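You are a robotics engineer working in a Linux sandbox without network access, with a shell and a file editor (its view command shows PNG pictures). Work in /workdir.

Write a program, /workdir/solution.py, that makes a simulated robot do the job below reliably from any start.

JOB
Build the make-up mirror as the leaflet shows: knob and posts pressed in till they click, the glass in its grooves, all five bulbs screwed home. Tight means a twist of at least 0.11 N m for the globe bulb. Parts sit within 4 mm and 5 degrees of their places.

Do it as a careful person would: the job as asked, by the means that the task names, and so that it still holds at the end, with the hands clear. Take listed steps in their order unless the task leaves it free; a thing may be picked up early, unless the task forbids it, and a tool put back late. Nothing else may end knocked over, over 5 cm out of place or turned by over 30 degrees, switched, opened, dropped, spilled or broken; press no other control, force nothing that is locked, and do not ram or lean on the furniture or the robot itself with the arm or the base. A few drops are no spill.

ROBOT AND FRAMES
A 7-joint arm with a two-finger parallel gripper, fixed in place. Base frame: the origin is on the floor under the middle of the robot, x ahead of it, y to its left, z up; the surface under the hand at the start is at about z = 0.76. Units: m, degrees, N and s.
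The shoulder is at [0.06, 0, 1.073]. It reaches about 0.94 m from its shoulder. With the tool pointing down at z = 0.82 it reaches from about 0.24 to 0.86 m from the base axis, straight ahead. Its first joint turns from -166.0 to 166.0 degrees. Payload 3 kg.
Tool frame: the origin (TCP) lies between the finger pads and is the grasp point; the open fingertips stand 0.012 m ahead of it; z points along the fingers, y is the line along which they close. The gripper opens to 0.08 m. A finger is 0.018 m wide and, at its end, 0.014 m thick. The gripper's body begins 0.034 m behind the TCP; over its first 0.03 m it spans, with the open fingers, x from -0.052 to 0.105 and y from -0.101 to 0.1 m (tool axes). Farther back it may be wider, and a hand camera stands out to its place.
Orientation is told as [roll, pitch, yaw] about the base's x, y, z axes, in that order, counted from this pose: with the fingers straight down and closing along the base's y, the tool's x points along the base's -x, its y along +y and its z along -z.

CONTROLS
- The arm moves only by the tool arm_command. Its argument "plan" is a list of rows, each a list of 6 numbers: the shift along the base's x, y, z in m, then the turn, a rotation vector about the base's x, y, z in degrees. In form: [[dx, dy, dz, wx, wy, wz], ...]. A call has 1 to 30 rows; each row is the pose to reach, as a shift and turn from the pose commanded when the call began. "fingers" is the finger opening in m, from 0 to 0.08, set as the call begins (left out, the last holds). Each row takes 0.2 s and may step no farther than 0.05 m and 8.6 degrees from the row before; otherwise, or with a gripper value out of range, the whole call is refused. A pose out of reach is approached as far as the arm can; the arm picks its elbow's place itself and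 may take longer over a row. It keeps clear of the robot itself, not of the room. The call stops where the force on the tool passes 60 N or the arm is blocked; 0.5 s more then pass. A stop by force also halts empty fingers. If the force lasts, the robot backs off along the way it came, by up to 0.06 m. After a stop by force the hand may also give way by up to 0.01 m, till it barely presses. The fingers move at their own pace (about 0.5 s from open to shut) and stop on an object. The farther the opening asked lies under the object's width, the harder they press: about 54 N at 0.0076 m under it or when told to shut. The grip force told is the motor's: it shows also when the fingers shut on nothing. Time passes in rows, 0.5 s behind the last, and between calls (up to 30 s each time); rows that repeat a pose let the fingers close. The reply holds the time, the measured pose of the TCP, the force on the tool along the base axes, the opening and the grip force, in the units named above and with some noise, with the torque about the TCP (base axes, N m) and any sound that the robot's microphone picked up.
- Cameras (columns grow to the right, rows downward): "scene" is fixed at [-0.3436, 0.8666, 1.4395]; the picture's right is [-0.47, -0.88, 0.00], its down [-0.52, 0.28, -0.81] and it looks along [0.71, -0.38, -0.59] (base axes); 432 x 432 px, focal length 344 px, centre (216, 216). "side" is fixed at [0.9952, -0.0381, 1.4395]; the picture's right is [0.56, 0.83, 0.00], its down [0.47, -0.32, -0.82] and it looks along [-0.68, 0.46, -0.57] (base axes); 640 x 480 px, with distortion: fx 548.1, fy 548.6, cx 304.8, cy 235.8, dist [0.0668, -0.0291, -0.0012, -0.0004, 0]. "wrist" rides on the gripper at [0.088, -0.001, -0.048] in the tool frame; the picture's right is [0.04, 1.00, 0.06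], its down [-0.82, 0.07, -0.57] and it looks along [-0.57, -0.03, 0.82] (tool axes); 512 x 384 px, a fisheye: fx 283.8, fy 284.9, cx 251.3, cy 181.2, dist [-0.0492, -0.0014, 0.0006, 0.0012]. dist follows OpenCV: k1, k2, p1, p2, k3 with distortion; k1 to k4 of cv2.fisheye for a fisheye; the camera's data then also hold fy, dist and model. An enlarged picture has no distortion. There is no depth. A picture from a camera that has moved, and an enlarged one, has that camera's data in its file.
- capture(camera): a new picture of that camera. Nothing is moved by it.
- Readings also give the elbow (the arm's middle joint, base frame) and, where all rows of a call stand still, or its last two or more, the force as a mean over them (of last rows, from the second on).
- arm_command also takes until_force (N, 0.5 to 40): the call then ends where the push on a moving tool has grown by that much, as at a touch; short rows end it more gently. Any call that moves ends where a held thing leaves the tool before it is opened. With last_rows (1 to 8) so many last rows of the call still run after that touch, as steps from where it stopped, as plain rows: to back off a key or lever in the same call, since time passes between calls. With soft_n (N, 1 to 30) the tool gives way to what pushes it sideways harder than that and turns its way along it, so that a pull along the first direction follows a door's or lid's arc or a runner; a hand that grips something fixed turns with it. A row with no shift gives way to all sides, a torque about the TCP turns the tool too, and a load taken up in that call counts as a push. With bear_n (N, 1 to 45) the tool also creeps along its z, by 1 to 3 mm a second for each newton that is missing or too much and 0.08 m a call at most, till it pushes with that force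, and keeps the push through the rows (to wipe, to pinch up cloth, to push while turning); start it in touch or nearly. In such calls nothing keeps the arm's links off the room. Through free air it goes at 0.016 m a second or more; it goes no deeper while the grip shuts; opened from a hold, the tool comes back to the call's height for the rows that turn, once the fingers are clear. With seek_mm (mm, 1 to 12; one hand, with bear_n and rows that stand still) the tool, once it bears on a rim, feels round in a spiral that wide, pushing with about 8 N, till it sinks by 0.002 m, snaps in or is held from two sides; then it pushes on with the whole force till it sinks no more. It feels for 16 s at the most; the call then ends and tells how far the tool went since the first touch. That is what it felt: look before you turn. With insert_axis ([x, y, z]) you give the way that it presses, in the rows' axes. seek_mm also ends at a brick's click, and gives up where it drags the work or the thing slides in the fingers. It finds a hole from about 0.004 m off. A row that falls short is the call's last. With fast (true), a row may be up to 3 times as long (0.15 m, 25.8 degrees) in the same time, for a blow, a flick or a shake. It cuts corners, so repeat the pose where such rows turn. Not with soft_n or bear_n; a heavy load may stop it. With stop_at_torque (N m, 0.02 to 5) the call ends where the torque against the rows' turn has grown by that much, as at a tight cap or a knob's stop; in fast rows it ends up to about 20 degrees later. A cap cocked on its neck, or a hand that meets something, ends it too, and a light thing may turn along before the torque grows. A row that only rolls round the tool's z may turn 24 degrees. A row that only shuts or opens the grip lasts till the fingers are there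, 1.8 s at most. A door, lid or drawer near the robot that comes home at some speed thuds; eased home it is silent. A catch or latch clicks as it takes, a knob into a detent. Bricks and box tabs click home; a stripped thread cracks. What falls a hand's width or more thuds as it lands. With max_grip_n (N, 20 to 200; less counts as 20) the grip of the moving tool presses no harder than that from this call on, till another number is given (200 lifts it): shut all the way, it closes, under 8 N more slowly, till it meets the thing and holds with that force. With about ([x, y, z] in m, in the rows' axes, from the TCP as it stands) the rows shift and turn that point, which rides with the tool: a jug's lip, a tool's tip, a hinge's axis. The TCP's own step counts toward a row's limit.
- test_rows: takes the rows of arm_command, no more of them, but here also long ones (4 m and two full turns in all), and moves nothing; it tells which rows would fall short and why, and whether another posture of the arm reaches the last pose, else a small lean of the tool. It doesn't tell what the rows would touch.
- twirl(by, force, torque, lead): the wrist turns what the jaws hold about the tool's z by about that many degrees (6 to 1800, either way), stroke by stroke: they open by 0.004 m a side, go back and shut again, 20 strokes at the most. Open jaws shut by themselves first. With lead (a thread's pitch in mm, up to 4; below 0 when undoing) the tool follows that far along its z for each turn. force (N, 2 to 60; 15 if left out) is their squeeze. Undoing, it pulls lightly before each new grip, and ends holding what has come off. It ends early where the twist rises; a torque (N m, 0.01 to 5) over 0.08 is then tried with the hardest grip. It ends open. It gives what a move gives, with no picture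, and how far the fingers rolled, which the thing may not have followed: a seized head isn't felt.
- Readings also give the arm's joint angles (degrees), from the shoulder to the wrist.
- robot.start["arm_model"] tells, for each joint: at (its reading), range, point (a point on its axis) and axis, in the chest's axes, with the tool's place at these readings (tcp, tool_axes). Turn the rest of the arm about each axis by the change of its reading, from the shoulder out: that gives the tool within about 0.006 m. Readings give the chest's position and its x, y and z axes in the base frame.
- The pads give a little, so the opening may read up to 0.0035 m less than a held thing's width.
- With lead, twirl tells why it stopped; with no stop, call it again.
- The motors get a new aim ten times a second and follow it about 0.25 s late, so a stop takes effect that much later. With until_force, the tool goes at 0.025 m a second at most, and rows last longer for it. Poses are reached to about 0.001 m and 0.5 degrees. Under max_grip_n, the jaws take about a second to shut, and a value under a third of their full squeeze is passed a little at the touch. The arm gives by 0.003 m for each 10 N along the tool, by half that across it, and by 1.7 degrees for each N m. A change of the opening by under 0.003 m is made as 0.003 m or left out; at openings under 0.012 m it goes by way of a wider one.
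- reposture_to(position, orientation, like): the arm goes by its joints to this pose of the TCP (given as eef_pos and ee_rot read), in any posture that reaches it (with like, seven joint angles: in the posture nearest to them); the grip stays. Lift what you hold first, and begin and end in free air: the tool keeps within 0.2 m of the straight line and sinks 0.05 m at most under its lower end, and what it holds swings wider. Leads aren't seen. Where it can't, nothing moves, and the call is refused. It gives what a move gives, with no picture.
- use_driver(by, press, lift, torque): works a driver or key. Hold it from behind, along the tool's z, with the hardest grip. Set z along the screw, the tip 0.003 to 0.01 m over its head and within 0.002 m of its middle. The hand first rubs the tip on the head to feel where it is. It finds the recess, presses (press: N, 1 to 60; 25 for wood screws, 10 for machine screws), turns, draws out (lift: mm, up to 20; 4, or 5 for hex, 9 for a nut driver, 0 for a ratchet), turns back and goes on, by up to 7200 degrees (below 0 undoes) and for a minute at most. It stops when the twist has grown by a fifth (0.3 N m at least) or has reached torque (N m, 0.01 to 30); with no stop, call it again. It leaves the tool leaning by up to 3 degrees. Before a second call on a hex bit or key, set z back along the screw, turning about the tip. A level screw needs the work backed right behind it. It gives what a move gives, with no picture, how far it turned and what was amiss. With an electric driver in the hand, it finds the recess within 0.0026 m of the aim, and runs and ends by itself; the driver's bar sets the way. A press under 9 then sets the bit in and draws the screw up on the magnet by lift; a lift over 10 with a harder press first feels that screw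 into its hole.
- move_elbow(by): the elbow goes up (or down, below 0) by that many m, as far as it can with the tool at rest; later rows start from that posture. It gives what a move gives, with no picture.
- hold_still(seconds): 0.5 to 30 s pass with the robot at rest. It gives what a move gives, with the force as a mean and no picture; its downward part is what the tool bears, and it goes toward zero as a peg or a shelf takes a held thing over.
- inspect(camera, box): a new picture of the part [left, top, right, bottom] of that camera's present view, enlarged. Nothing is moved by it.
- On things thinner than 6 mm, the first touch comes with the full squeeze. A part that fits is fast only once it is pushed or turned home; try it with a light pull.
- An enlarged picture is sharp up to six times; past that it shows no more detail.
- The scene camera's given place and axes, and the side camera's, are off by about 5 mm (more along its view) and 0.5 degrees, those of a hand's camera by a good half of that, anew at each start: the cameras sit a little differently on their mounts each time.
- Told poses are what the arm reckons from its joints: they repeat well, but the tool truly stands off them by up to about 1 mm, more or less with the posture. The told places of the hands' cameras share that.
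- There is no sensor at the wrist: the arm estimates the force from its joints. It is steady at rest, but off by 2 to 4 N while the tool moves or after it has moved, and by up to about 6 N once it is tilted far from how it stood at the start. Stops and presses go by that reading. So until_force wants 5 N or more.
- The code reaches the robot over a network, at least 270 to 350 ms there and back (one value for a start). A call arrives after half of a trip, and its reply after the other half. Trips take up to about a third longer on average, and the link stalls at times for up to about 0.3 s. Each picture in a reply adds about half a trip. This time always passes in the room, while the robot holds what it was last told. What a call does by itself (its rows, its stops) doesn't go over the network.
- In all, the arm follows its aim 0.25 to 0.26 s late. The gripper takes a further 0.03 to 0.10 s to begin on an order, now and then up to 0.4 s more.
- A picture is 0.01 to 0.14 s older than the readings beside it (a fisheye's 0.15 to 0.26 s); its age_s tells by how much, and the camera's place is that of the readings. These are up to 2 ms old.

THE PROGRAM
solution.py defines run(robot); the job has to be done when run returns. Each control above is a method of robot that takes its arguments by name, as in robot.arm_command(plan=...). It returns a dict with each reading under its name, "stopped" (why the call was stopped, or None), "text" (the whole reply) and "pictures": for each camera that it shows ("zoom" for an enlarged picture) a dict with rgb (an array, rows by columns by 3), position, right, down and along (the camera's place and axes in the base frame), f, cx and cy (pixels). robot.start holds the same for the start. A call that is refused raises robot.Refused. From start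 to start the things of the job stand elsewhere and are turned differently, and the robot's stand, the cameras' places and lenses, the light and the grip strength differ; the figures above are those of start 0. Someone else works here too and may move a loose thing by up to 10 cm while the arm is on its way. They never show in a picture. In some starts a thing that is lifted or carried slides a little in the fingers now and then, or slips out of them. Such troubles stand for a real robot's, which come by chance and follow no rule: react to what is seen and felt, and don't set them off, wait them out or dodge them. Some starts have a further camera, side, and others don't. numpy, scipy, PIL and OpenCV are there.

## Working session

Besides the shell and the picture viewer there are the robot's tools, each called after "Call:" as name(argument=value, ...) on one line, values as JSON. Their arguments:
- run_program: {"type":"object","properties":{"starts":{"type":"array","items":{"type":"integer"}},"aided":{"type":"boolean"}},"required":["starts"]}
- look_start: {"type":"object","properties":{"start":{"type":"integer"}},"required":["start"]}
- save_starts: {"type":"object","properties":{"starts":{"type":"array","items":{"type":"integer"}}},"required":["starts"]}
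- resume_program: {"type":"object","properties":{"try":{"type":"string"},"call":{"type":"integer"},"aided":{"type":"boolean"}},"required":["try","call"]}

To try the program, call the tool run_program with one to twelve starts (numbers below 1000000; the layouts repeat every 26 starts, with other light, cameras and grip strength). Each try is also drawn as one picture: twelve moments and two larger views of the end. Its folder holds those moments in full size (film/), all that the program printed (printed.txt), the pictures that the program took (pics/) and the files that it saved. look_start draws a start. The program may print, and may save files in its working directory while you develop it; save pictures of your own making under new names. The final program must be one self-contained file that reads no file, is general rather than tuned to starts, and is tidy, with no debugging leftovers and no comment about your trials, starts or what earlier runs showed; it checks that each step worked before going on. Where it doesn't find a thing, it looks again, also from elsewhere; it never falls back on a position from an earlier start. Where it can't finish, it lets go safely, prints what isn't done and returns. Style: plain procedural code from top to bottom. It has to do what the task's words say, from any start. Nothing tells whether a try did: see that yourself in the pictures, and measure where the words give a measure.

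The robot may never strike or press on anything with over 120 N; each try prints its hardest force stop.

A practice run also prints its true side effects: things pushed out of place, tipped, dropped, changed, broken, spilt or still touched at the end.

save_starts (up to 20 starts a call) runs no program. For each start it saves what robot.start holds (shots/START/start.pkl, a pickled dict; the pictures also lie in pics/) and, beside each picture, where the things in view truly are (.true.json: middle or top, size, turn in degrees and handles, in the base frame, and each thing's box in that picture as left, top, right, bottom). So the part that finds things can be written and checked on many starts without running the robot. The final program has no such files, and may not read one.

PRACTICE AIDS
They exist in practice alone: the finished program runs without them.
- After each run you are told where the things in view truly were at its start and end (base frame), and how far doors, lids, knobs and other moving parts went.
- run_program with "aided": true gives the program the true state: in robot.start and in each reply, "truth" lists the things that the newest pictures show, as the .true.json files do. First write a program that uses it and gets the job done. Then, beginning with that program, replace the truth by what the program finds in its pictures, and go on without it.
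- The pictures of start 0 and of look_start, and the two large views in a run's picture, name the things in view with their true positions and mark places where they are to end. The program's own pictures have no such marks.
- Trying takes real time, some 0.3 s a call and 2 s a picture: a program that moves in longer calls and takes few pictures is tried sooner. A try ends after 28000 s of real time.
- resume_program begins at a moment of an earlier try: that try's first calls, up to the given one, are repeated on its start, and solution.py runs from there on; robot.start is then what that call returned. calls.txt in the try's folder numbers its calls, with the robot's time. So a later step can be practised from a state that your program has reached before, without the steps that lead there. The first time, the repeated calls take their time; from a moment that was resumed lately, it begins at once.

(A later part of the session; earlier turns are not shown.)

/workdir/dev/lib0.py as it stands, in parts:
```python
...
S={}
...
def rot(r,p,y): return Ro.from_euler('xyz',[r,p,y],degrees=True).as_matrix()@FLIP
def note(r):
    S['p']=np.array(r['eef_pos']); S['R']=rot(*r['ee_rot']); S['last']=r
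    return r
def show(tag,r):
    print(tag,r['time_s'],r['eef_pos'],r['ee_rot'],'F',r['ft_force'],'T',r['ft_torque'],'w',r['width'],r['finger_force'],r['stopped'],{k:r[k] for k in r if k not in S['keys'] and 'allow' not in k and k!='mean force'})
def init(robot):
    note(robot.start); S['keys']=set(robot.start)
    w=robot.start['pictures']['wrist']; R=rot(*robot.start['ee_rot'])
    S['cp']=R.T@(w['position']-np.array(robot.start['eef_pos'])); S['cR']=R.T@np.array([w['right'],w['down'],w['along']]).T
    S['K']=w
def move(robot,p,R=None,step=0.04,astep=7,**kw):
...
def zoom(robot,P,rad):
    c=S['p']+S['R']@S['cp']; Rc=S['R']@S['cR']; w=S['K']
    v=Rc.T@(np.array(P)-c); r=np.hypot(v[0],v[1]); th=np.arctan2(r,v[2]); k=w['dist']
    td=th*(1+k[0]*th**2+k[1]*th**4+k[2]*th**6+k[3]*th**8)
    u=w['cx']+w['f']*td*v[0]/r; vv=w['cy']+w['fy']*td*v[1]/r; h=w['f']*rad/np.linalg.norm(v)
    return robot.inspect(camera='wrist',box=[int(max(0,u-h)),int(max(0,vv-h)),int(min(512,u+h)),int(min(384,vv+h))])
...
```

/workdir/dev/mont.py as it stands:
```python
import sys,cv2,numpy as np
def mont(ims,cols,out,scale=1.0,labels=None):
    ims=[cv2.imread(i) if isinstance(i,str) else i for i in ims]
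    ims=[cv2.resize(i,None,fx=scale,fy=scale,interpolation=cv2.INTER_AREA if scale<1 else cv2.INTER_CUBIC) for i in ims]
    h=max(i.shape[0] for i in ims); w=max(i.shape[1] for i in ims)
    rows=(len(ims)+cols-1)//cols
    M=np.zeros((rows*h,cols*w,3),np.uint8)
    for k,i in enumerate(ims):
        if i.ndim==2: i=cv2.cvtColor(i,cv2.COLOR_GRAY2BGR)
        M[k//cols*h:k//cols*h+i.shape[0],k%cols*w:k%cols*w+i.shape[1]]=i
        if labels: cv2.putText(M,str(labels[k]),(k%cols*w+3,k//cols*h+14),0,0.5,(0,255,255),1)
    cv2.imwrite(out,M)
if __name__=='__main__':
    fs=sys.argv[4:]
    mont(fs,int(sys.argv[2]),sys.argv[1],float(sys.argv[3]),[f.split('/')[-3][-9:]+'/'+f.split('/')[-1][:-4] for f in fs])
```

View /workdir/tmp/a.png

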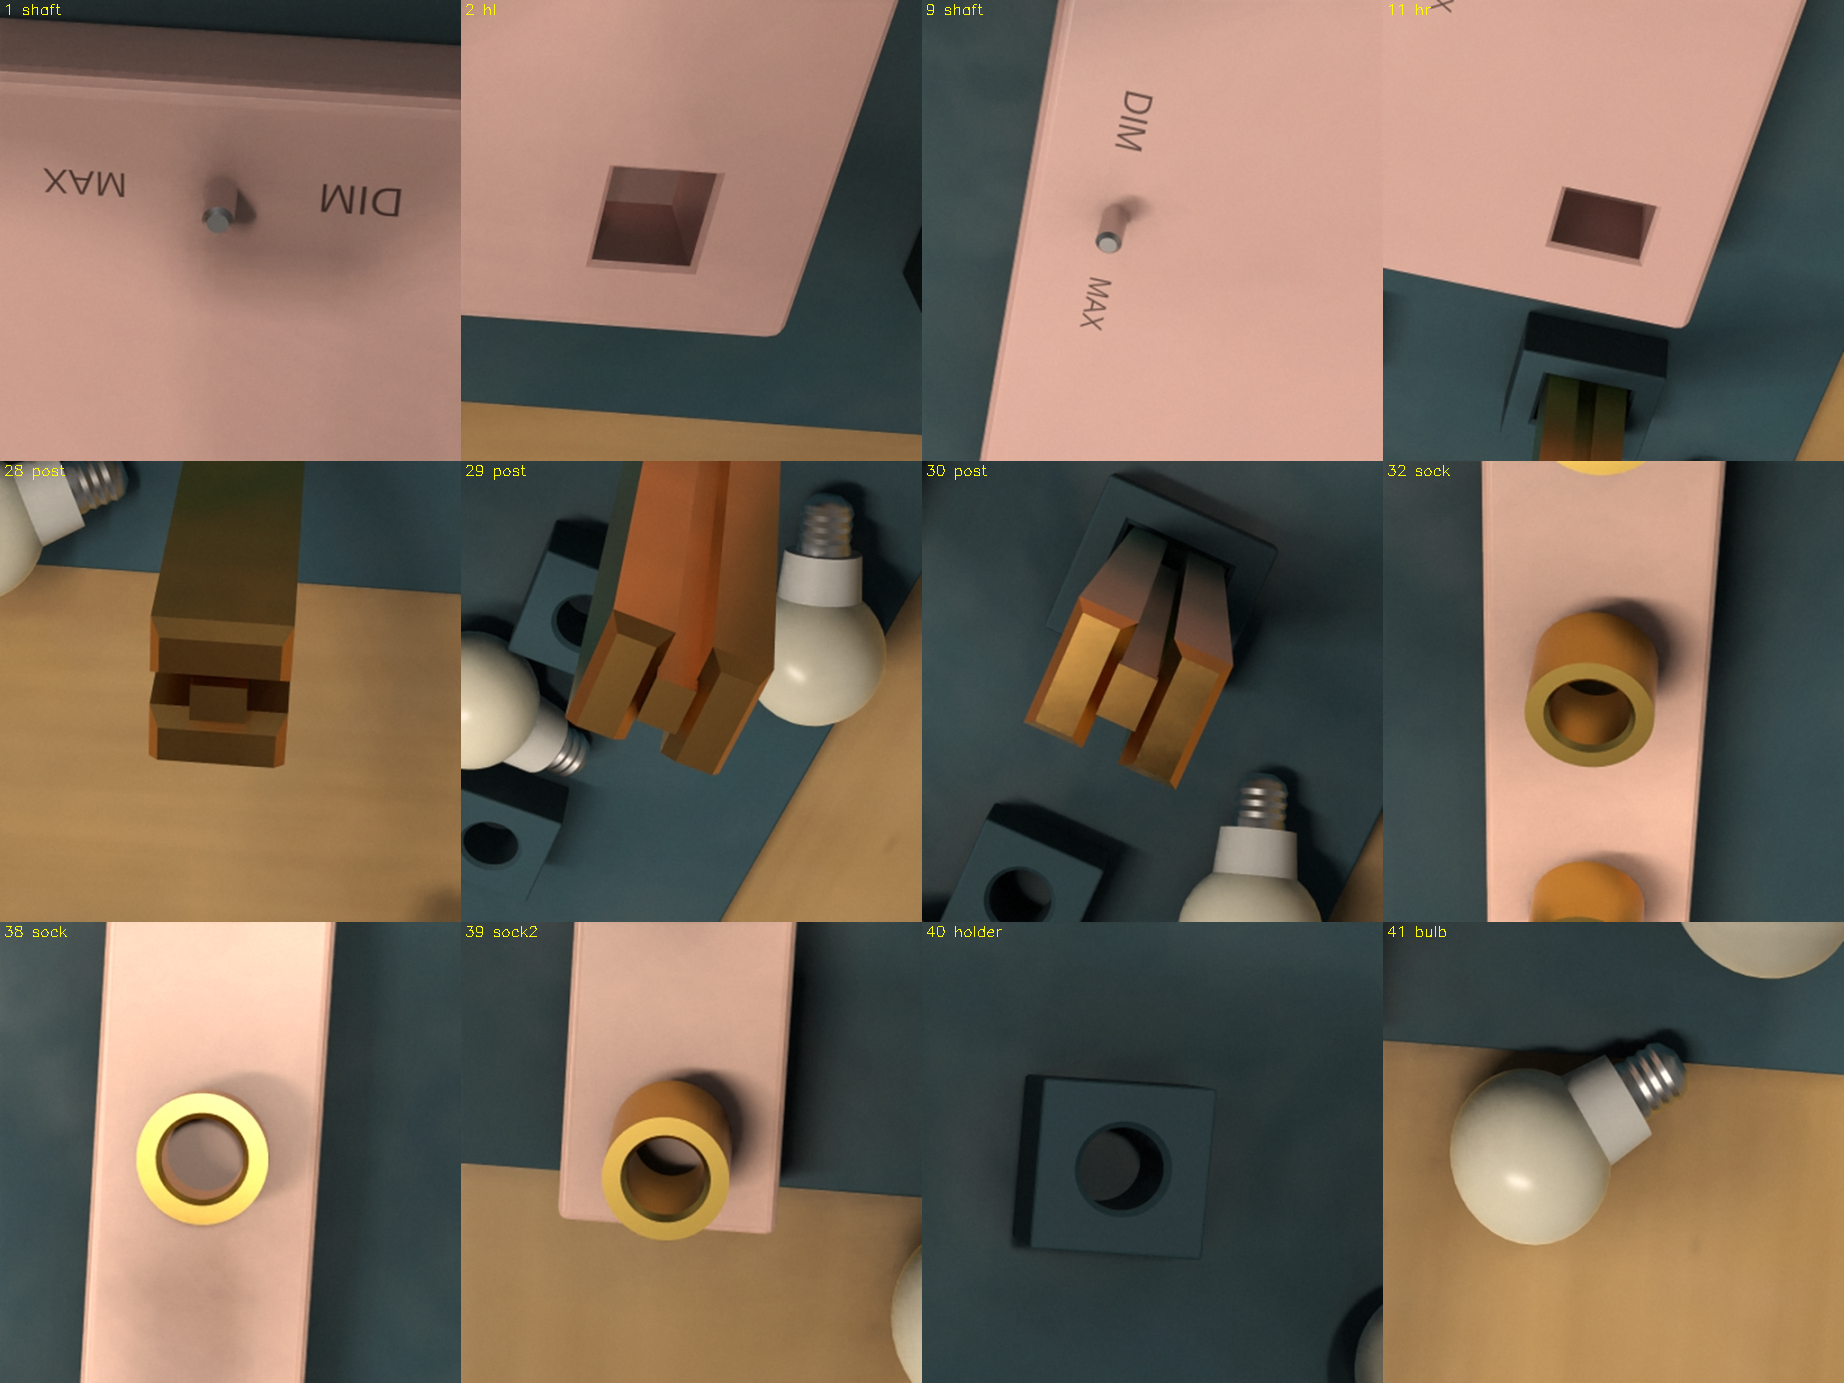

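```bash
cd /workdir; mkdir -p src; cat > src/a_head.py <<'EOF'
import cv2
import numpy as np
from scipy import ndimage
from scipy.spatial.transform import Rotation

MM = 0.001
EX, EY, EZ = np.eye(3)
TOOL_DOWN = np.diag([-1.0, 1.0, -1.0])
ARM = {'mount': np.zeros(6)}


def unit(v):
    return v / np.maximum(np.linalg.norm(v, axis=-1, keepdims=True), 1e-12)


def turn(vector):
    """Rotation matrix of a rotation vector in degrees."""
    return cv2.Rodrigues(np.radians(np.asarray(vector, float)))[0]


def turn_of(matrix):
    return Rotation.from_matrix(matrix).as_rotvec(degrees=True)
EOF
cat > dev/eng.py <<'EOF'
exec(open('/workdir/src/a_head.py').read())
import pickle,sys
sys.path.insert(0,'/workdir/dev')
from mont import mont
np.set_printoptions(precision=3,suppress=True,linewidth=200)
def make_view(pic,hand=True):
    u,_,vt=np.linalg.svd(np.array([pic['right'],pic['down'],pic['along']]).T)
    return dict(img=np.sqrt(pic['rgb'].astype(np.float32)+8),rgb=pic['rgb'],pos=np.array(pic['position']),axes=u@vt,f=np.array([pic['f'],pic.get('fy',pic['f'])]),c=np.array([pic['cx'],pic['cy']])-0.5,dist=pic.get('dist'),model=pic.get('model'),hand=hand)
def eye_of(v):
    m=ARM['mount']
    return v['pos']+v['axes']@m[:3]*MM, v['axes']@turn(m[3:])
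def project(v,P):
    eye,ax=eye_of(v); q=(P-eye)@ax
    if v['model']=='fisheye':
        r=np.hypot(q[...,0],q[...,1])+1e-12; th=np.arctan2(r,q[...,2]); k=v['dist']; t=th*th
        g=th*(1+t*(k[0]+t*(k[1]+t*(k[2]+t*k[3]))))/r
    else: g=1/np.maximum(q[...,2],1e-6)
    return q[...,:2]*g[...,None]*v['f']+v['c']
def sample(v,uv,key='img'):
    return cv2.remap(v[key],uv.astype(np.float32),None,cv2.INTER_LINEAR)
def line(a,b,n):
    t=((np.arange(n)+.5)/n)[:,None]; a=np.array(a,float); b=np.array(b,float)
    return np.hstack([a+t*(b-a),np.tile(unit(b-a),(n,1))])
def rect(x,y,z,hx,hy,n,m,inset=0.):
    return np.vstack([line([x-hx+inset,y+s*hy,z],[x+hx-inset,y+s*hy,z],n) for s in(-1,1)]+[line([x+s*hx,y-hy+inset,z],[x+s*hx,y+hy-inset,z],m) for s in(-1,1)])
def ring(c,r,n,axis=EZ):
    a=unit(np.cross(axis,[0.6,0.8,0.013])); b=np.cross(axis,a); t=np.arange(n)[:,None]*2*np.pi/n
    return np.hstack([np.array(c)+r*(np.cos(t)*a+np.sin(t)*b),np.cos(t)*b-np.sin(t)*a])
def placed(E,o,R,s):
    return np.hstack([o+E[:,:3]@R.T*s*MM,E[:,3:]@R.T])
def find_edges(v,E,reach):
    P,T=E[:,:3],E[:,3:]
    uv=project(v,P); t=unit(project(v,P+T*1e-4)-uv); n=t[:,::-1]*[-1,1]
    eye,_=eye_of(v); side=unit(np.cross(T,P-eye)); px=np.abs(((project(v,P+side*MM)-uv)*n).sum(1))+1e-6
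    H,W=v['img'].shape[:2]
    ok=(uv[:,0]>3)&(uv[:,0]<W-4)&(uv[:,1]>3)&(uv[:,1]<H-4)
    span=np.maximum(reach*px,2.0); K=int(min(60,np.ceil(np.median(span)*2)))
    off=np.linspace(-1,1,2*K+1)[None,:]*span[:,None]
    g=0
    for a in(-1.5,0,1.5):
        c=uv[:,None]+off[...,None]*n[:,None]+a*t[:,None]
        g=g+cv2.remap(v['img'],(c+0.8*n[:,None]).astype(np.float32),None,cv2.INTER_CUBIC,borderMode=cv2.BORDER_REPLICATE)-cv2.remap(v['img'],(c-0.8*n[:,None]).astype(np.float32),None,cv2.INTER_CUBIC,borderMode=cv2.BORDER_REPLICATE)
    g=np.linalg.norm(g,axis=2)/3
    pk=(g[:,1:-1]>=g[:,:-2])&(g[:,1:-1]>g[:,2:])
    sc=pk*(g[:,1:-1]/(g[:,1:-1]+1.0))*np.exp(-np.linspace(-1,1,2*K+1)[1:-1]**2)
    k=sc.argmax(1)+1; i=np.arange(len(P)); a,b,c=g[i,k-1],g[i,k],g[i,k+1]
    d=off[i,k]+np.clip(0.5*(a-c)/np.minimum(a-2*b+c,-1e-6),-1,1)*span/K
    w=ok*(sc.max(1)>0)*np.clip((b-0.25)/0.6,0,1)
    return uv+d[:,None]*n,n/px[:,None],w,ok
def fit(views,model,p0,sig,reaches,mount=False):
    p0=np.array(p0,float); sig=np.array(sig,float); k=len(p0)
    if mount: p=np.r_[p0,ARM['mount']]; p0=np.r_[p0,np.zeros(6)]; sig=np.r_[sig,3,3,4,.3,.3,.3]
    else: p=p0.copy()
    for reach in reaches:
        F=[find_edges(v,model(p[:k],eye_of(v)[0]),reach) for v in views]
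        def res(p):
            if mount: ARM['mount']=p[k:]
            return np.concatenate([((project(v,model(p[:k],eye_of(v)[0])[:,:3])-f[0])*f[1]).sum(1)[f[2]>0] for v,f in zip(views,F)])
        w0=np.concatenate([f[2][f[2]>0] for f in F])
        r=res(p); J=np.array([(res(p+np.eye(len(p))[i]*sig[i]*1e-3)-r)*1e3 for i in range(len(p))]).T
        d=np.zeros(len(p))
        for it in range(6):
            e=r+J@d; w=w0/(1+(e/(reach*0.3))**2)/0.5**2
            d=np.linalg.solve(J.T@(J*w[:,None])+np.eye(len(p)),-J.T@(w*r)-(p-p0)/sig)
        p=p+d*sig; e=res(p)
    return p[:k],np.sqrt((w*e*e).sum()/w.sum()),F
def draw(v,E,F=None,scale=1):
    im=cv2.resize(np.ascontiguousarray(v['rgb'][...,::-1]),None,fx=scale,fy=scale,interpolation=cv2.INTER_CUBIC)
    for u in np.nan_to_num(project(v,E[:,:3])):
        if abs(u).max()<3000: cv2.circle(im,tuple(int(x) for x in ((u+.5)*scale-.5)*16),12,(0,255,0),-1,cv2.LINE_AA,4)
    return im
def rectify(v,o,a,b,n,m):
    I,J=np.meshgrid(np.arange(n)-n/2+.5,np.arange(m)-m/2+.5)
    return sample(v,project(v,o+I[...,None]*a+J[...,None]*b),'rgb')[...,::-1].copy()
EOF
python3 - <<'EOF'
exec(open('dev/eng.py').read())
out,T=pickle.load(open('runs/007_start0/set.pkl','rb'))
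V=[make_view(p) for t,p in out]
R=turn([0,0,-47]); o=np.array([.34,.526,.766+.028])
ims=[rectify(V[i],o,R[:,0]*.0004,-R[:,1]*.0004,700,320) for i in (0,4,8,16)]
for im in ims:
    for x in range(0,700,50): cv2.line(im,(x,0),(x,320),(0,255,255) if x==350 else (0,128,128),1)
    for x in range(10,320,50): cv2.line(im,(0,x),(700,x),(0,255,255) if x==160 else (0,128,128),1)
mont(ims,2,'tmp/a.png')
EOF
```

```text
(no output)
```

View /workdir/tmp/a.png

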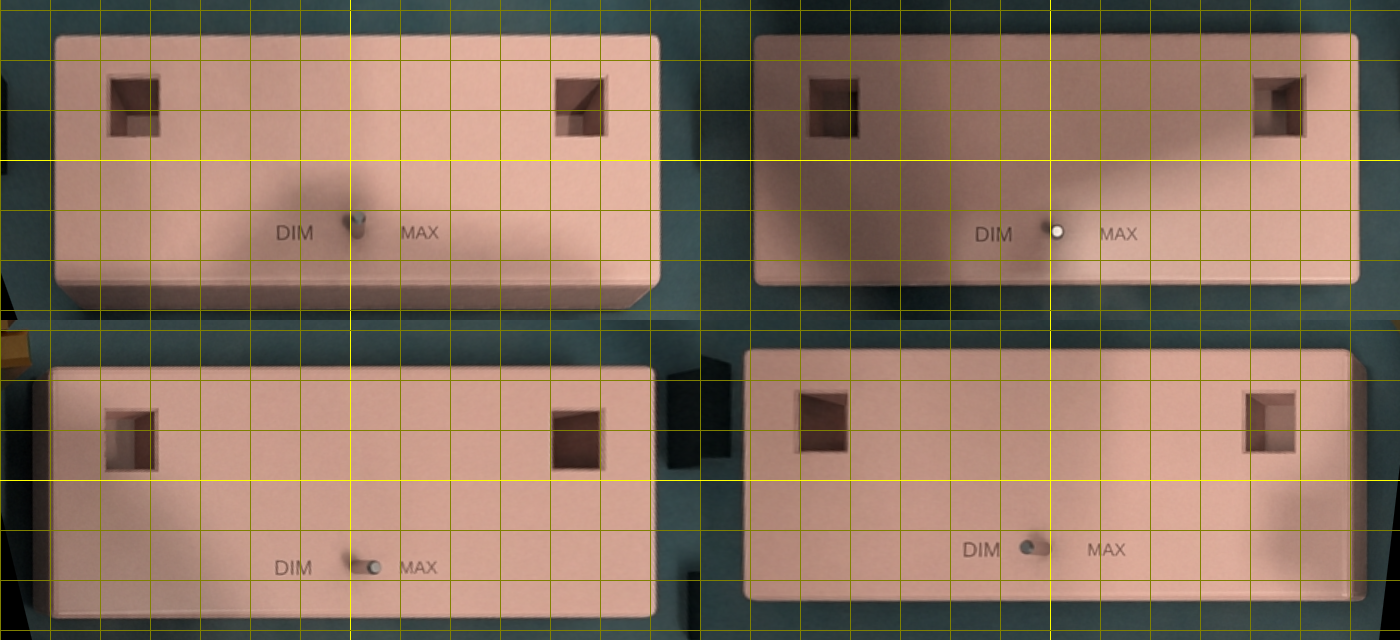

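```bash
cd /workdir; cat >> dev/eng.py <<'EOF'
def outline(eye,hx,hy,top,r,n,m):
    E=rect(0,0,0,hx-r,hy-r,n,m,3); out=np.abs(E[:,[4,3,5]])*np.sign(E[:,:3])
    facing=((eye-E[:,:3])*out).sum(1)>r
    E[:,2]=np.where(facing,r,top-r)
    nn=unit(np.cross(E[:,3:],E[:,:3]-eye)); E[:,:3]+=r*nn*np.sign((nn*out).sum(1))[:,None]
    return E
def ball(eye,c,r,n):
    d=np.linalg.norm(eye-c); a=(eye-c)/d
    return ring(c+a*r*r/d,r*np.sqrt(1-(r/d)**2),n,a)
EOF
cat > dev/m1.py <<'EOF'
exec(open('dev/eng.py').read())
out,T=pickle.load(open('runs/007_start0/set.pkl','rb'))
V=[make_view(p) for t,p in out]
def m0(p,eye):
    o=p[:3]*MM; R=turn([0,0,p[3]]); e=(eye-o)@R/MM
    return placed(np.vstack([outline(e,123,51,28,3,24,12),rect(-90,21,28,10.5,12.5,6,6,1),rect(90,21,28,10.5,12.5,6,6,1)]),o,R,1)
p,e,F=fit(V[0:28:4],m0,[340,526,766,-47],[10,10,10,3],[9,9,6,4,3,2,1.5],True); print(p,e,ARM['mount'])
names='x y z yaw hx hy top r px py ax ay ch chz sy sz sr sr2 sz2'.split()
def m1(p,eye):
    o=p[:3]*MM; R=turn([0,0,p[3]]); e=(eye-o)@R/MM
    hx,hy,top,r,px,py,ax,ay,ch,chz,sy,sz,sr,sr2,sz2=p[4:]
    return placed(np.vstack([outline(e,hx,hy,top,r,40,20)]+[rect(s*px,py,top-k*chz,ax-k*ch,ay-k*ch,10,10,1) for s in(-1,1) for k in(0,1)]+[ring([0,sy,sz],sr,24),ring([0,sy,sz2],sr2,24)]),o,R,1)
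p=np.r_[p,123,51,28,3,90,21,10.9,12.9,1.2,1.2,-29,39.5,2,3,38.5]
for i in range(2):
    p,e,F=fit(V[:28],m1,p,np.r_[10,10,10,3,np.ones(15)*1],[1.2,0.8,0.6,0.5,0.4],True); print(dict(zip(names,p.round(2).tolist())),e,ARM['mount'])
pickle.dump((p,ARM['mount']),open('tmp/cal0.pkl','wb'))
for i in range(0,28,4):
    q,e,F=fit(V[i:i+4],lambda q,eye:m1(np.r_[q,p[4:]],eye),p[:4],[2,2,2,1],[0.8,0.5,0.4,0.3]); print(i,q-p[:4],e)
mont([draw(V[i],m1(p,eye_of(V[i])[0]))[100:420,100:420] for i in (1,2,9,11,13,14,17,18)],4,'tmp/a.png',1.3)
EOF
time python3 dev/m1.py
```

```text
[338.476 525.475 765.444 -46.869] 0.2683253746035139 [ 4.109 -3.069 -2.879 -0.156 -0.061 -0.061]
{'x': 338.47, 'y': 525.61, 'z': 767.15, 'yaw': -47.04, 'hx': 123.01, 'hy': 51.12, 'top': 26.93, 'r': 3.79, 'px': 89.92, 'py': 20.86, 'ax': 10.9, 'ay': 12.83, 'ch': 1.14, 'chz': 1.36, 'sy': -30.23, 'sz': 38.4, 'sr': 1.92, 'sr2': 2.76, 'sz2': 37.17} 0.11092071935851618 [ 3.481 -2.311 -2.685 -0.104  0.033  0.151]
{'x': 338.46, 'y': 525.61, 'z': 767.35, 'yaw': -47.02, 'hx': 122.93, 'hy': 51.1, 'top': 26.72, 'r': 3.76, 'px': 89.86, 'py': 20.85, 'ax': 10.9, 'ay': 12.83, 'ch': 1.14, 'chz': 1.34, 'sy': -30.25, 'sz': 38.17, 'sr': 1.91, 'sr2': 2.8, 'sz2': 37.04} 0.10979887374140662 [ 3.418 -2.324 -2.426 -0.106  0.043  0.127]
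0 [ 0.114 -0.031 -0.172 -0.062] 0.07405954013466537
4 [-0.146  0.067  0.294  0.057] 0.07213781232337811
8 [-0.002 -0.202 -0.345  0.024] 0.07596008023374712
12 [ 0.267 -0.031  0.533  0.017] 0.06970733595742029
16 [ 0.062 -0.158  0.077 -0.055] 0.07517061984802813
20 [0.007 0.063 0.051 0.018] 0.06825740156741641
24 [ 0.14   0.091 -0.093 -0.033] 0.09021905878551692
real	0m5.739s
user	0m6.733s
sys	0m0.236s
```

View /workdir/tmp/a.png

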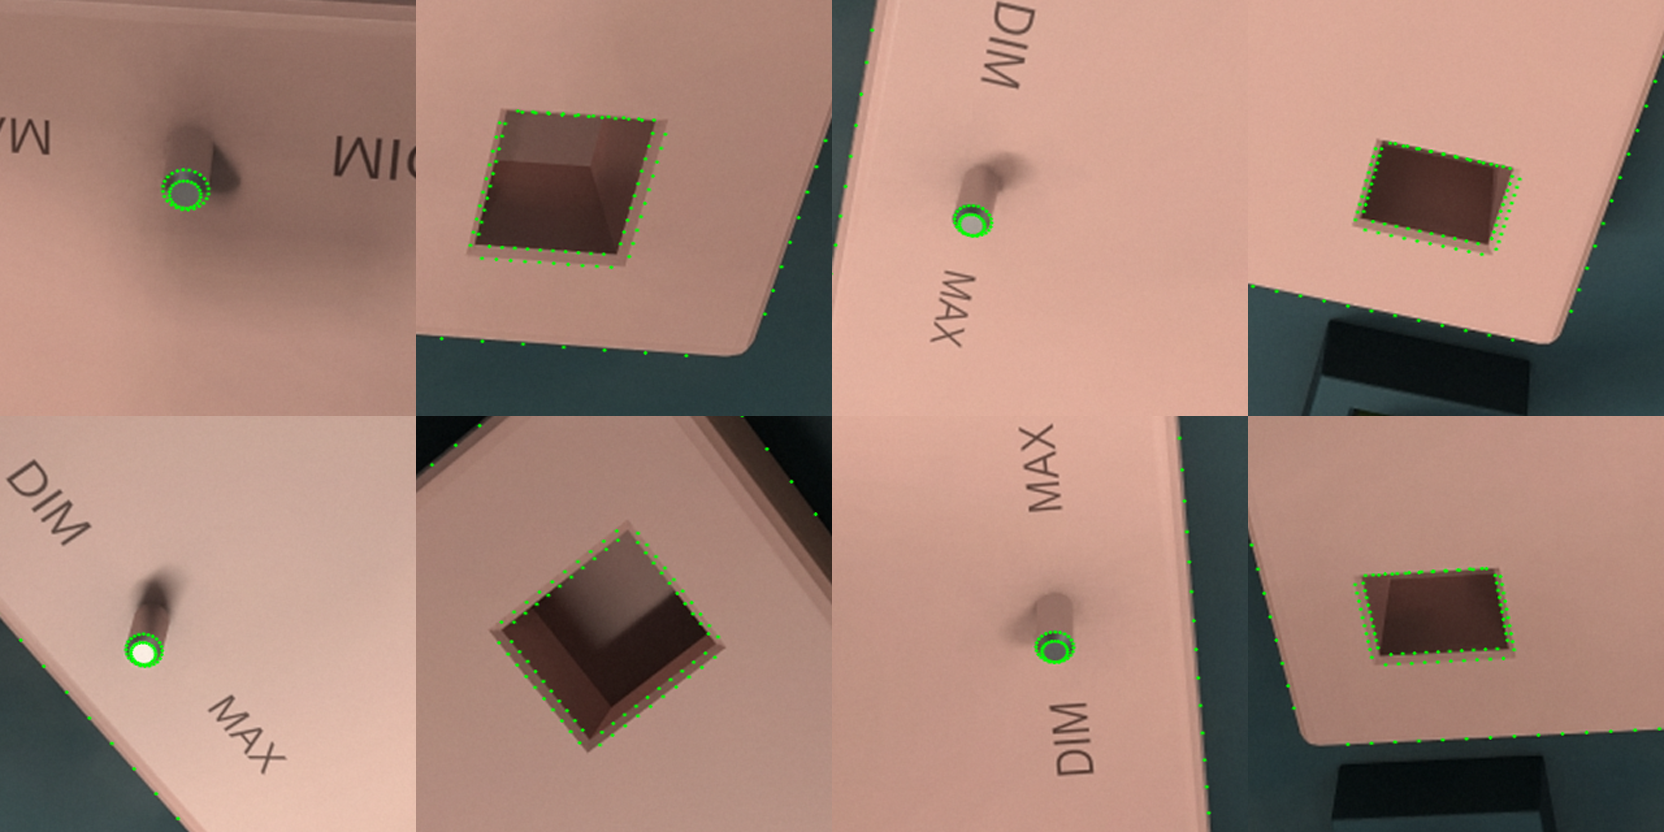

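```bash
cd /workdir; python3 - <<'EOF'
s=open('dev/eng.py').read()
s=s.replace('''    E[:,2]=np.where(facing,r,top-r)
    nn=unit(np.cross(E[:,3:],E[:,:3]-eye)); E[:,:3]+=r*nn*np.sign((nn*out).sum(1))[:,None]''','''    E[:,2]=np.where(facing,0,top-r)
    nn=unit(np.cross(E[:,3:],E[:,:3]-eye)); E[:,:3]+=r*np.where(facing[:,None],out,nn*np.sign((nn*out).sum(1))[:,None])''')
open('dev/eng.py','w').write(s)
EOF
python3 dev/m1.py | sed -n 3p
cat > dev/m2.py <<'EOF'
exec(open('dev/eng.py').read())
out,T=pickle.load(open('runs/007_start0/set.pkl','rb'))
V=[make_view(p) for t,p in out]
_,ARM['mount']=pickle.load(open('tmp/cal0.pkl','rb'))
sel=lambda *n:[v for v,(t,_) in zip(V,out) if t in n]
ims=[]
def go(vs,m,names,p,sig,show,first=(3,2,1.5,1)):
    sig=np.array(sig,float)
    p,e,F=fit(vs,m,p,sig,first)
    p,e,F=fit(vs,m,p,sig,[0.8,0.6,0.5,0.4,0.4]); print(dict(zip(names.split(),p.round(2).tolist())),round(e,3))
    for i in show: ims.append(draw(vs[i],m(p,eye_of(vs[i])[0]))[56:456,56:456])
def loc(p,eye):
    o=p[:3]*MM; R=turn([0,0,p[3]]); return o,R,(eye-o)@R/MM
def rail(p,eye):
    o,R,e=loc(p,eye); hx,hy,top,r,dx,zs,ro,ri,r2,z2=p[4:]
    return placed(np.vstack([outline(e,hx,hy,top,r,80,12)]+[ring([k*dx,0,z],rr,40) for k in range(-2,3) for z,rr in((zs,ro),(zs,ri),(z2,r2))]),o,R,1)
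go(sel('rail','sock','sock2'),rail,'x y z yaw hx hy top r dx zs ro ri r2 z2',[411,241.6,766,-47,130.5,17.5,23,1.5,58,36,10,7,6,35],[2,2,1,1,2,2,2,.5,2,1,1,1,1,1],[0,1,2,8],(4,4,3,2,1.5,1))
def holder(p,eye):
    o,R,e=loc(p,eye); h,top,ri,r2,z2=p[4:]
    return placed(np.vstack([outline(e,h,h,top,0.01,12,12),rect(0,0,top,h,h,12,12),ring([0,0,top],ri,40),ring([0,0,top-z2],r2,40)]),o,R,1)
c=np.array([338.5,525.6,766])+turn([0,0,-47])@[255.5,-47,0]
go(sel('holder'),holder,'x y z yaw h top ri r2 z2',[*c,-47,13.5,13,7,6,1],[3,3,1,1,1,2,1,1,.5],[0,1])
def post(p,eye):
    o,R,e=loc(p,eye); hx,hy,g,c,cz,wx,wz=p[4:]
    E=[rect(0,s*(hy+g)/2,155-k*cz,hx-(1-k)*c,(hy-g)/2-(1-k)*c,12,5,.5) for s in(-1,1) for k in(0,1)]+[rect(0,0,155-wz,wx,g,5,5)]+[line([a*hx,b,120],[a*hx,b,152],12) for a in(-1,1) for b in(-hy,hy,-g,g)]
    return placed(np.vstack(E),o,R,1)
go(sel('post'),post,'x y z yaw hx hy g c cz wx wz',[482,420.6,766,-47,9.45,11.35,2.5,1.4,2.4,3.8,2.4],[1,1,1,1,.2,.2,.5,.5,.5,.5,1],[0,1,2],(2,1.5,1))
def bulb(p,eye):
    c=p[:3]*MM; a=turn([0,0,p[3]])@turn([0,p[4],0])@-EZ; r,n0,n1,l1,rc,l2=p[5:]*MM
    sd=unit(np.cross(a,eye-c))
    E=[ball(eye,c,r,60)]+[line(c+a*.015+s*sd*n0,c+a*l1+s*sd*n1,10) for s in(-1,1)]+[line(c+a*l1+s*sd*rc,c+a*l2+s*sd*rc,10) for s in(-1,1)]+[ring(c+a*l1,n1,30,a),ring(c+a*l2,rc*.6,20,a)]
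    return np.vstack(E)
go(sel('bulb'),bulb,'x y z yaw tilt r n0 n1 l1 rc l2',[555.5,174.5,777,77-180,82,17,9,8,25,5.6,38],[3,3,2,10,5,1,1,1,2,1,1],[0,1,2],(5,4,3,2,1.5,1))
go(sel('bulbup'),lambda p,e:ball(e,p[:3]*MM,p[3]*MM,60),'x y z r',[531,252,806,17],[3,3,3,1],[])
mont(ims,4,'tmp/a.png',1.1)
EOF
time python3 dev/m2.py
```

```text
{'x': 338.36, 'y': 525.55, 'z': 767.51, 'yaw': -46.9, 'hx': 122.33, 'hy': 50.81, 'top': 26.49, 'r': 3.36, 'px': 89.54, 'py': 20.89, 'ax': 10.86, 'ay': 12.78, 'ch': 1.13, 'chz': 1.32, 'sy': -30.03, 'sz': 37.96, 'sr': 1.9, 'sr2': 2.79, 'sz2': 36.83} 0.11038745590419374 [ 3.156 -2.372 -1.046 -0.109  0.084  0.018]
{'x': 410.3, 'y': 241.76, 'z': 766.56, 'yaw': -46.91, 'hx': 130.12, 'hy': 19.85, 'top': 19.48, 'r': 2.35, 'dx': 56.56, 'zs': 34.89, 'ro': 7.61, 'ri': 7.61, 'r2': 7.61, 'z2': 34.89} 0.122
{'x': 478.39, 'y': 307.01, 'z': 764.86, 'yaw': -47.05, 'h': 14.91, 'top': 15.35, 'ri': 7.26, 'r2': 7.28, 'z2': 0.39} 0.078
{'x': 482.15, 'y': 421.38, 'z': 764.28, 'yaw': -46.77, 'hx': 9.52, 'hy': 11.48, 'g': 2.83, 'c': 1.6, 'cz': 2.63, 'wx': 3.85, 'wz': 0.08} 0.09
{'x': 554.44, 'y': 174.21, 'z': 776.48, 'yaw': -104.79, 'tilt': 80.22, 'r': 16.92, 'n0': 9.91, 'n1': 8.99, 'l1': 24.81, 'rc': 6.07, 'l2': 38.01} 0.107
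{'x': 530.28, 'y': 252.08, 'z': 805.07, 'r': 16.97} 0.074
real	0m4.327s
user	0m4.406s
sys	0m0.112s
```

View /workdir/tmp/a.png

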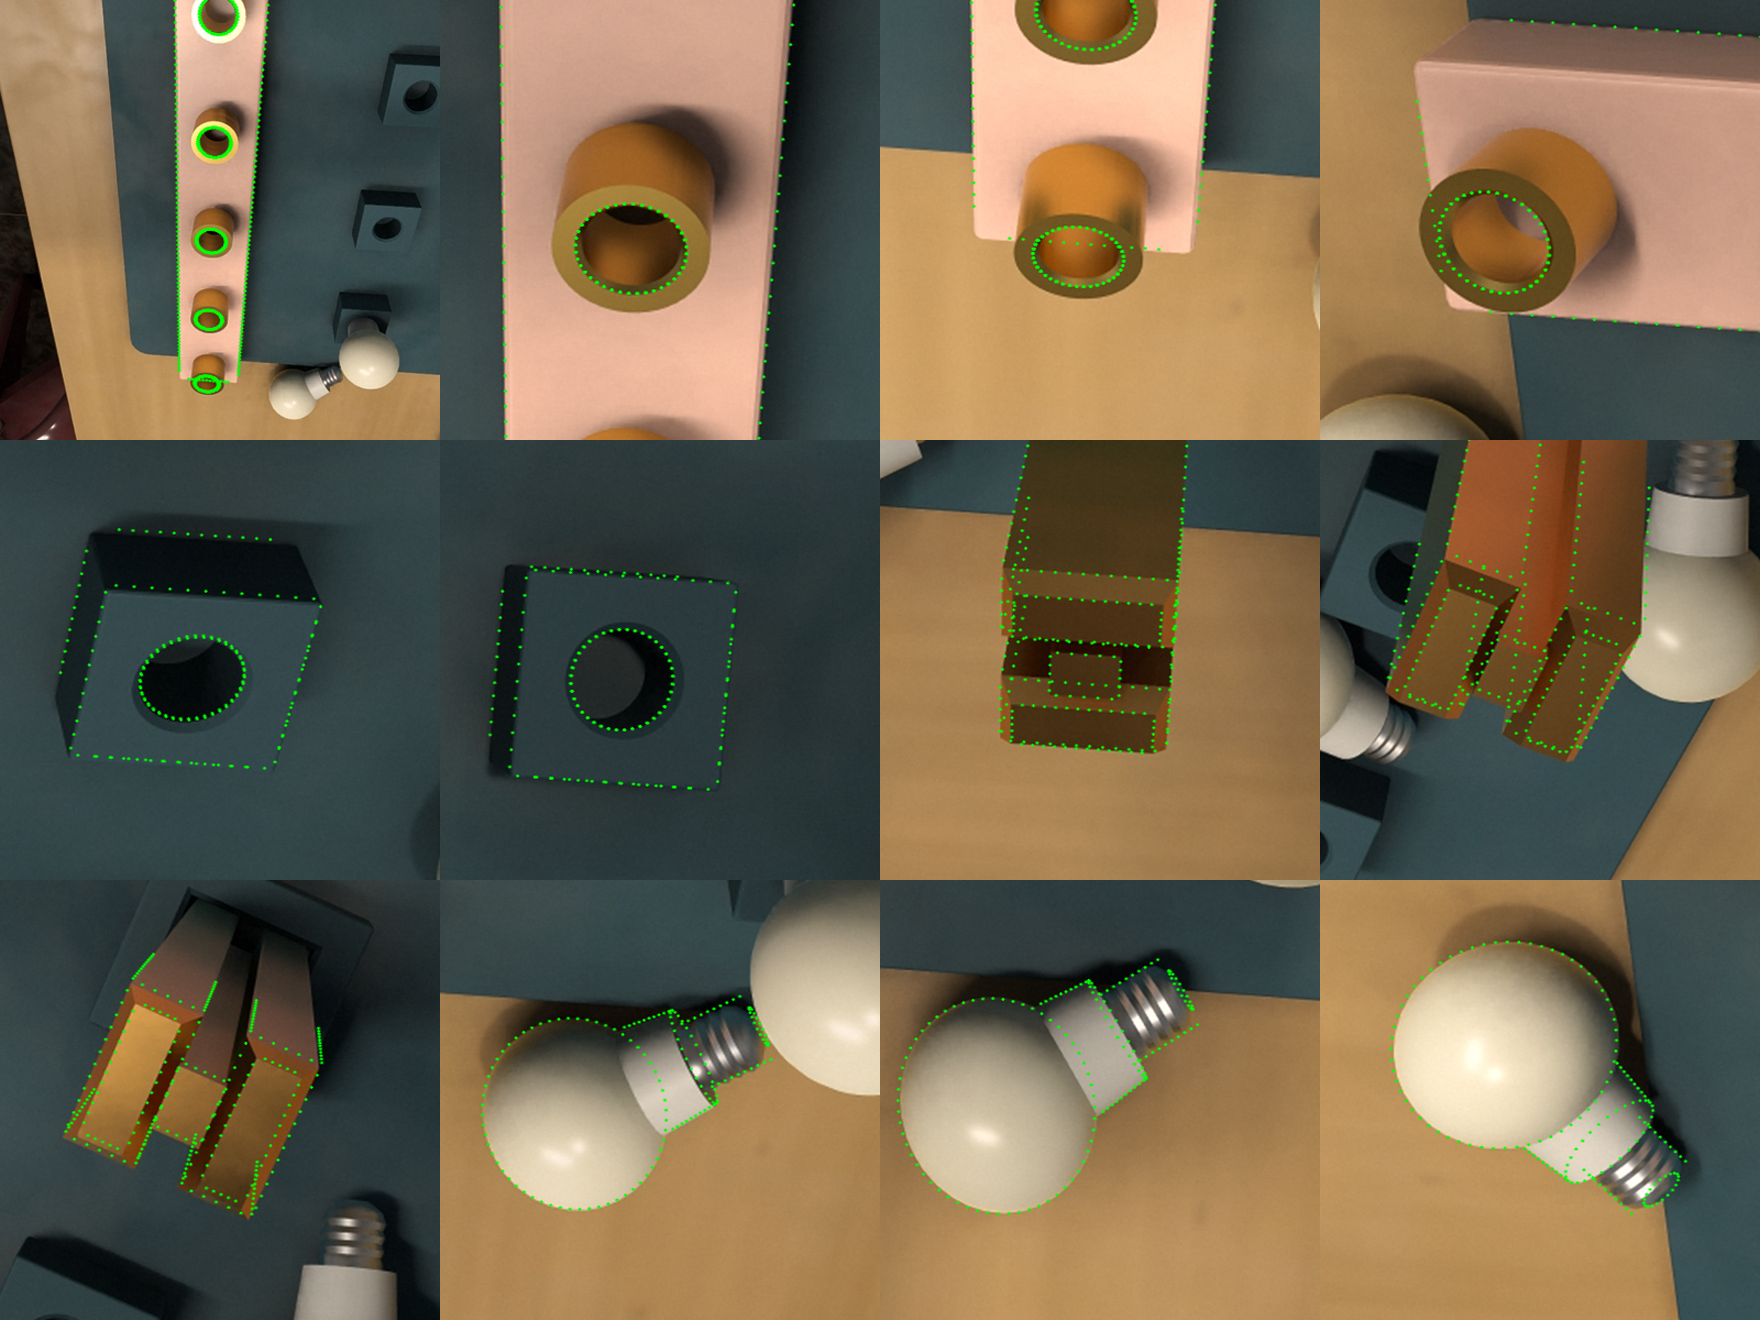

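```bash
cd /workdir; python3 - <<'EOF'
s=open('dev/m2.py').read()
s=s[:s.index("go(sel('rail'")]+'''
go(sel('rail','sock','sock2'),rail,'x y z yaw hx hy top r dx zs ro ri r2 z2',[410.3,241.76,766.56,-46.9,130.1,19.85,19.5,2.35,56.56,34.9,10.8,7.6,6.5,33.5],[2,2,1,1,2,2,2,.5,2,1,1,1,1,1],[1],(0.6,))
'''+s[s.index('def holder'):s.index('c=np.array([338.5')]+'''
go(sel('holder'),holder,'x y z yaw h top ri r2 z2',[478.4,307,766,-47,14.9,14.2,8.1,6.9,1.3],[.2,.2,.2,1,.1,.2,.1,.1,.1],[0],(.4,))
import json
from PIL import Image
def load(f):
    p=json.load(open(f+'.json')); p['rgb']=np.array(Image.open(f+'.png').convert('RGB')); return make_view(p)
def knob(p,eye):
    c=p[:3]*MM; r1,r2,h2=p[3:]*MM; sd=unit(np.cross(EZ,eye-c))
    return np.vstack([ring(c+.018*EZ,r1,50),ring(c,r2,50)]+[line(c+s*sd*r2,c+s*sd*r2+h2*EZ,10) for s in(-1,1)])
go([load('runs/004_start0/pics/00%d_zoom'%i) for i in(2,5)],knob,'x y z r1 r2 h2',[163,440.5,766,10.4,11.7,16],[2,2,1,.5,.5,.01],[0,1],(2,1.5,1))
def glass(p,eye):
    o,R,e=loc(p,eye); hx,hy=p[4:]
    return placed(np.vstack([rect(0,0,120,hx,hy,50,6)]+[line([a*hx,b*hy,0],[a*hx,b*hy,120],30) for a in(-1,1) for b in(-1,1)]),o,R,1)
go([load('runs/004_start0/pics/0%d_zoom'%i) for i in(10,13,14)],glass,'x y z yaw hx hy',[100,666.5,766,51,85,1.9],[2,2,1,1,.1,.1],[0,1],(2,1.5,1))
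mont(ims,3,'tmp/a.png',1.)
'''
exec(s)
EOF
cat dev/lib0.py > solution.py; cat >> solution.py <<'EOF'
def run(robot):
    init(robot)
    a=np.radians(-47); ex=np.array([np.cos(a),np.sin(a),0]); ey=np.array([-np.sin(a),np.cos(a),0])
    o=np.array([.3384,.5256,.766])
    P=lambda x,y,z:o+(x*ex+y*ey+np.array([0,0,z]))
    def still(tag,n=2,**kw): show(tag,note(robot.arm_command(plan=[[0]*6]*n,**kw)))
    R=rot(0,0,43)
    k=np.array([.1628,.4403,.766])
    move(robot,k+.25*EZ,R,fingers=.05); move(robot,k+.04*EZ,R); show('k',move(robot,k+.015*EZ,R,step=.01))
    still('grip',1,fingers=0); zoom(robot,S['p'],.03)
    move(robot,k+.08*EZ,R); move(robot,P(0,-.0301,.08),R); show('over',move(robot,P(0,-.0301,.0395+.015+.002),R,step=.01)); zoom(robot,S['p'],.03)
    show('touch',move(robot,P(0,-.0301,.028+.015),R,step=.002,until_force=6))
    still('seek',3,bear_n=30,seek_mm=3); print(S['last']['text'])
    still('bear',10,bear_n=45)
    zoom(robot,S['p'],.03)
    still('open',1,fingers=.05)
    move(robot,S['p']+.22*EZ,R)
    k=np.array([.48215,.42138,.766])
    R=rot(0,0,-47)
    move(robot,k+.25*EZ,R);  move(robot,k+.18*EZ,R); show('p',move(robot,k+.135*EZ,R,step=.01))
    still('grip',1,fingers=0); robot.capture(camera='wrist')
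    show('lift',move(robot,k+.2*EZ,R,step=.01)); move(robot,P(.0897,.0209,.2),R); show('over',move(robot,P(.0897,.0209,.135+.028+.004),R,step=.01)); zoom(robot,P(.0897,.0209,.03),.03); robot.capture(camera='wrist')
    show('touch',move(robot,P(.0897,.0209,.135),R,step=.002,until_force=6))
    still('seek',3,bear_n=30,seek_mm=3)
    still('bear',10,bear_n=45)
    still('open',1,fingers=.05)
    move(robot,S['p']+.08*EZ,R)
EOF
```

```text
{'x': 410.24, 'y': 241.78, 'z': 766.69, 'yaw': -46.93, 'hx': 130.2, 'hy': 19.86, 'top': 19.86, 'r': 2.93, 'dx': 56.56, 'zs': 34.73, 'ro': 10.83, 'ri': 7.6, 'r2': 6.74, 'z2': 33.7} 0.125
{'x': 478.38, 'y': 306.98, 'z': 766.02, 'yaw': -47.09, 'h': 14.92, 'top': 14.31, 'ri': 8.13, 'r2': 6.97, 'z2': 1.29} 0.093
{'x': 163.7, 'y': 441.11, 'z': 764.64, 'r1': 10.88, 'r2': 12.46, 'h2': 16.0} 0.085
{'x': 99.91, 'y': 666.77, 'z': 765.31, 'yaw': 50.77, 'hx': 84.86, 'hy': 1.91} 0.127
```

View /workdir/tmp/a.png

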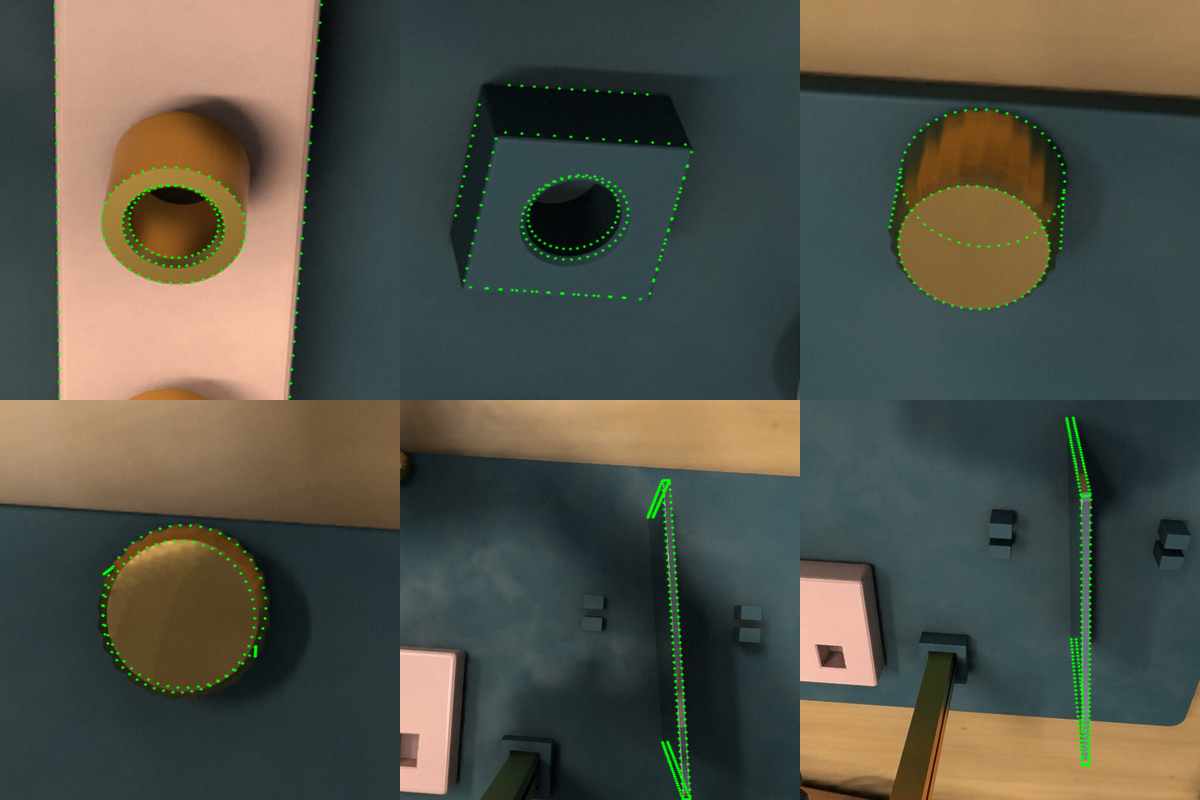

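```bash
cd /workdir; sed -i 's/k=np.array(\[.1628,.4403,.766\])/k=np.array([.1632,.4408,.766])/' solution.py
```

```text
(no output)
```

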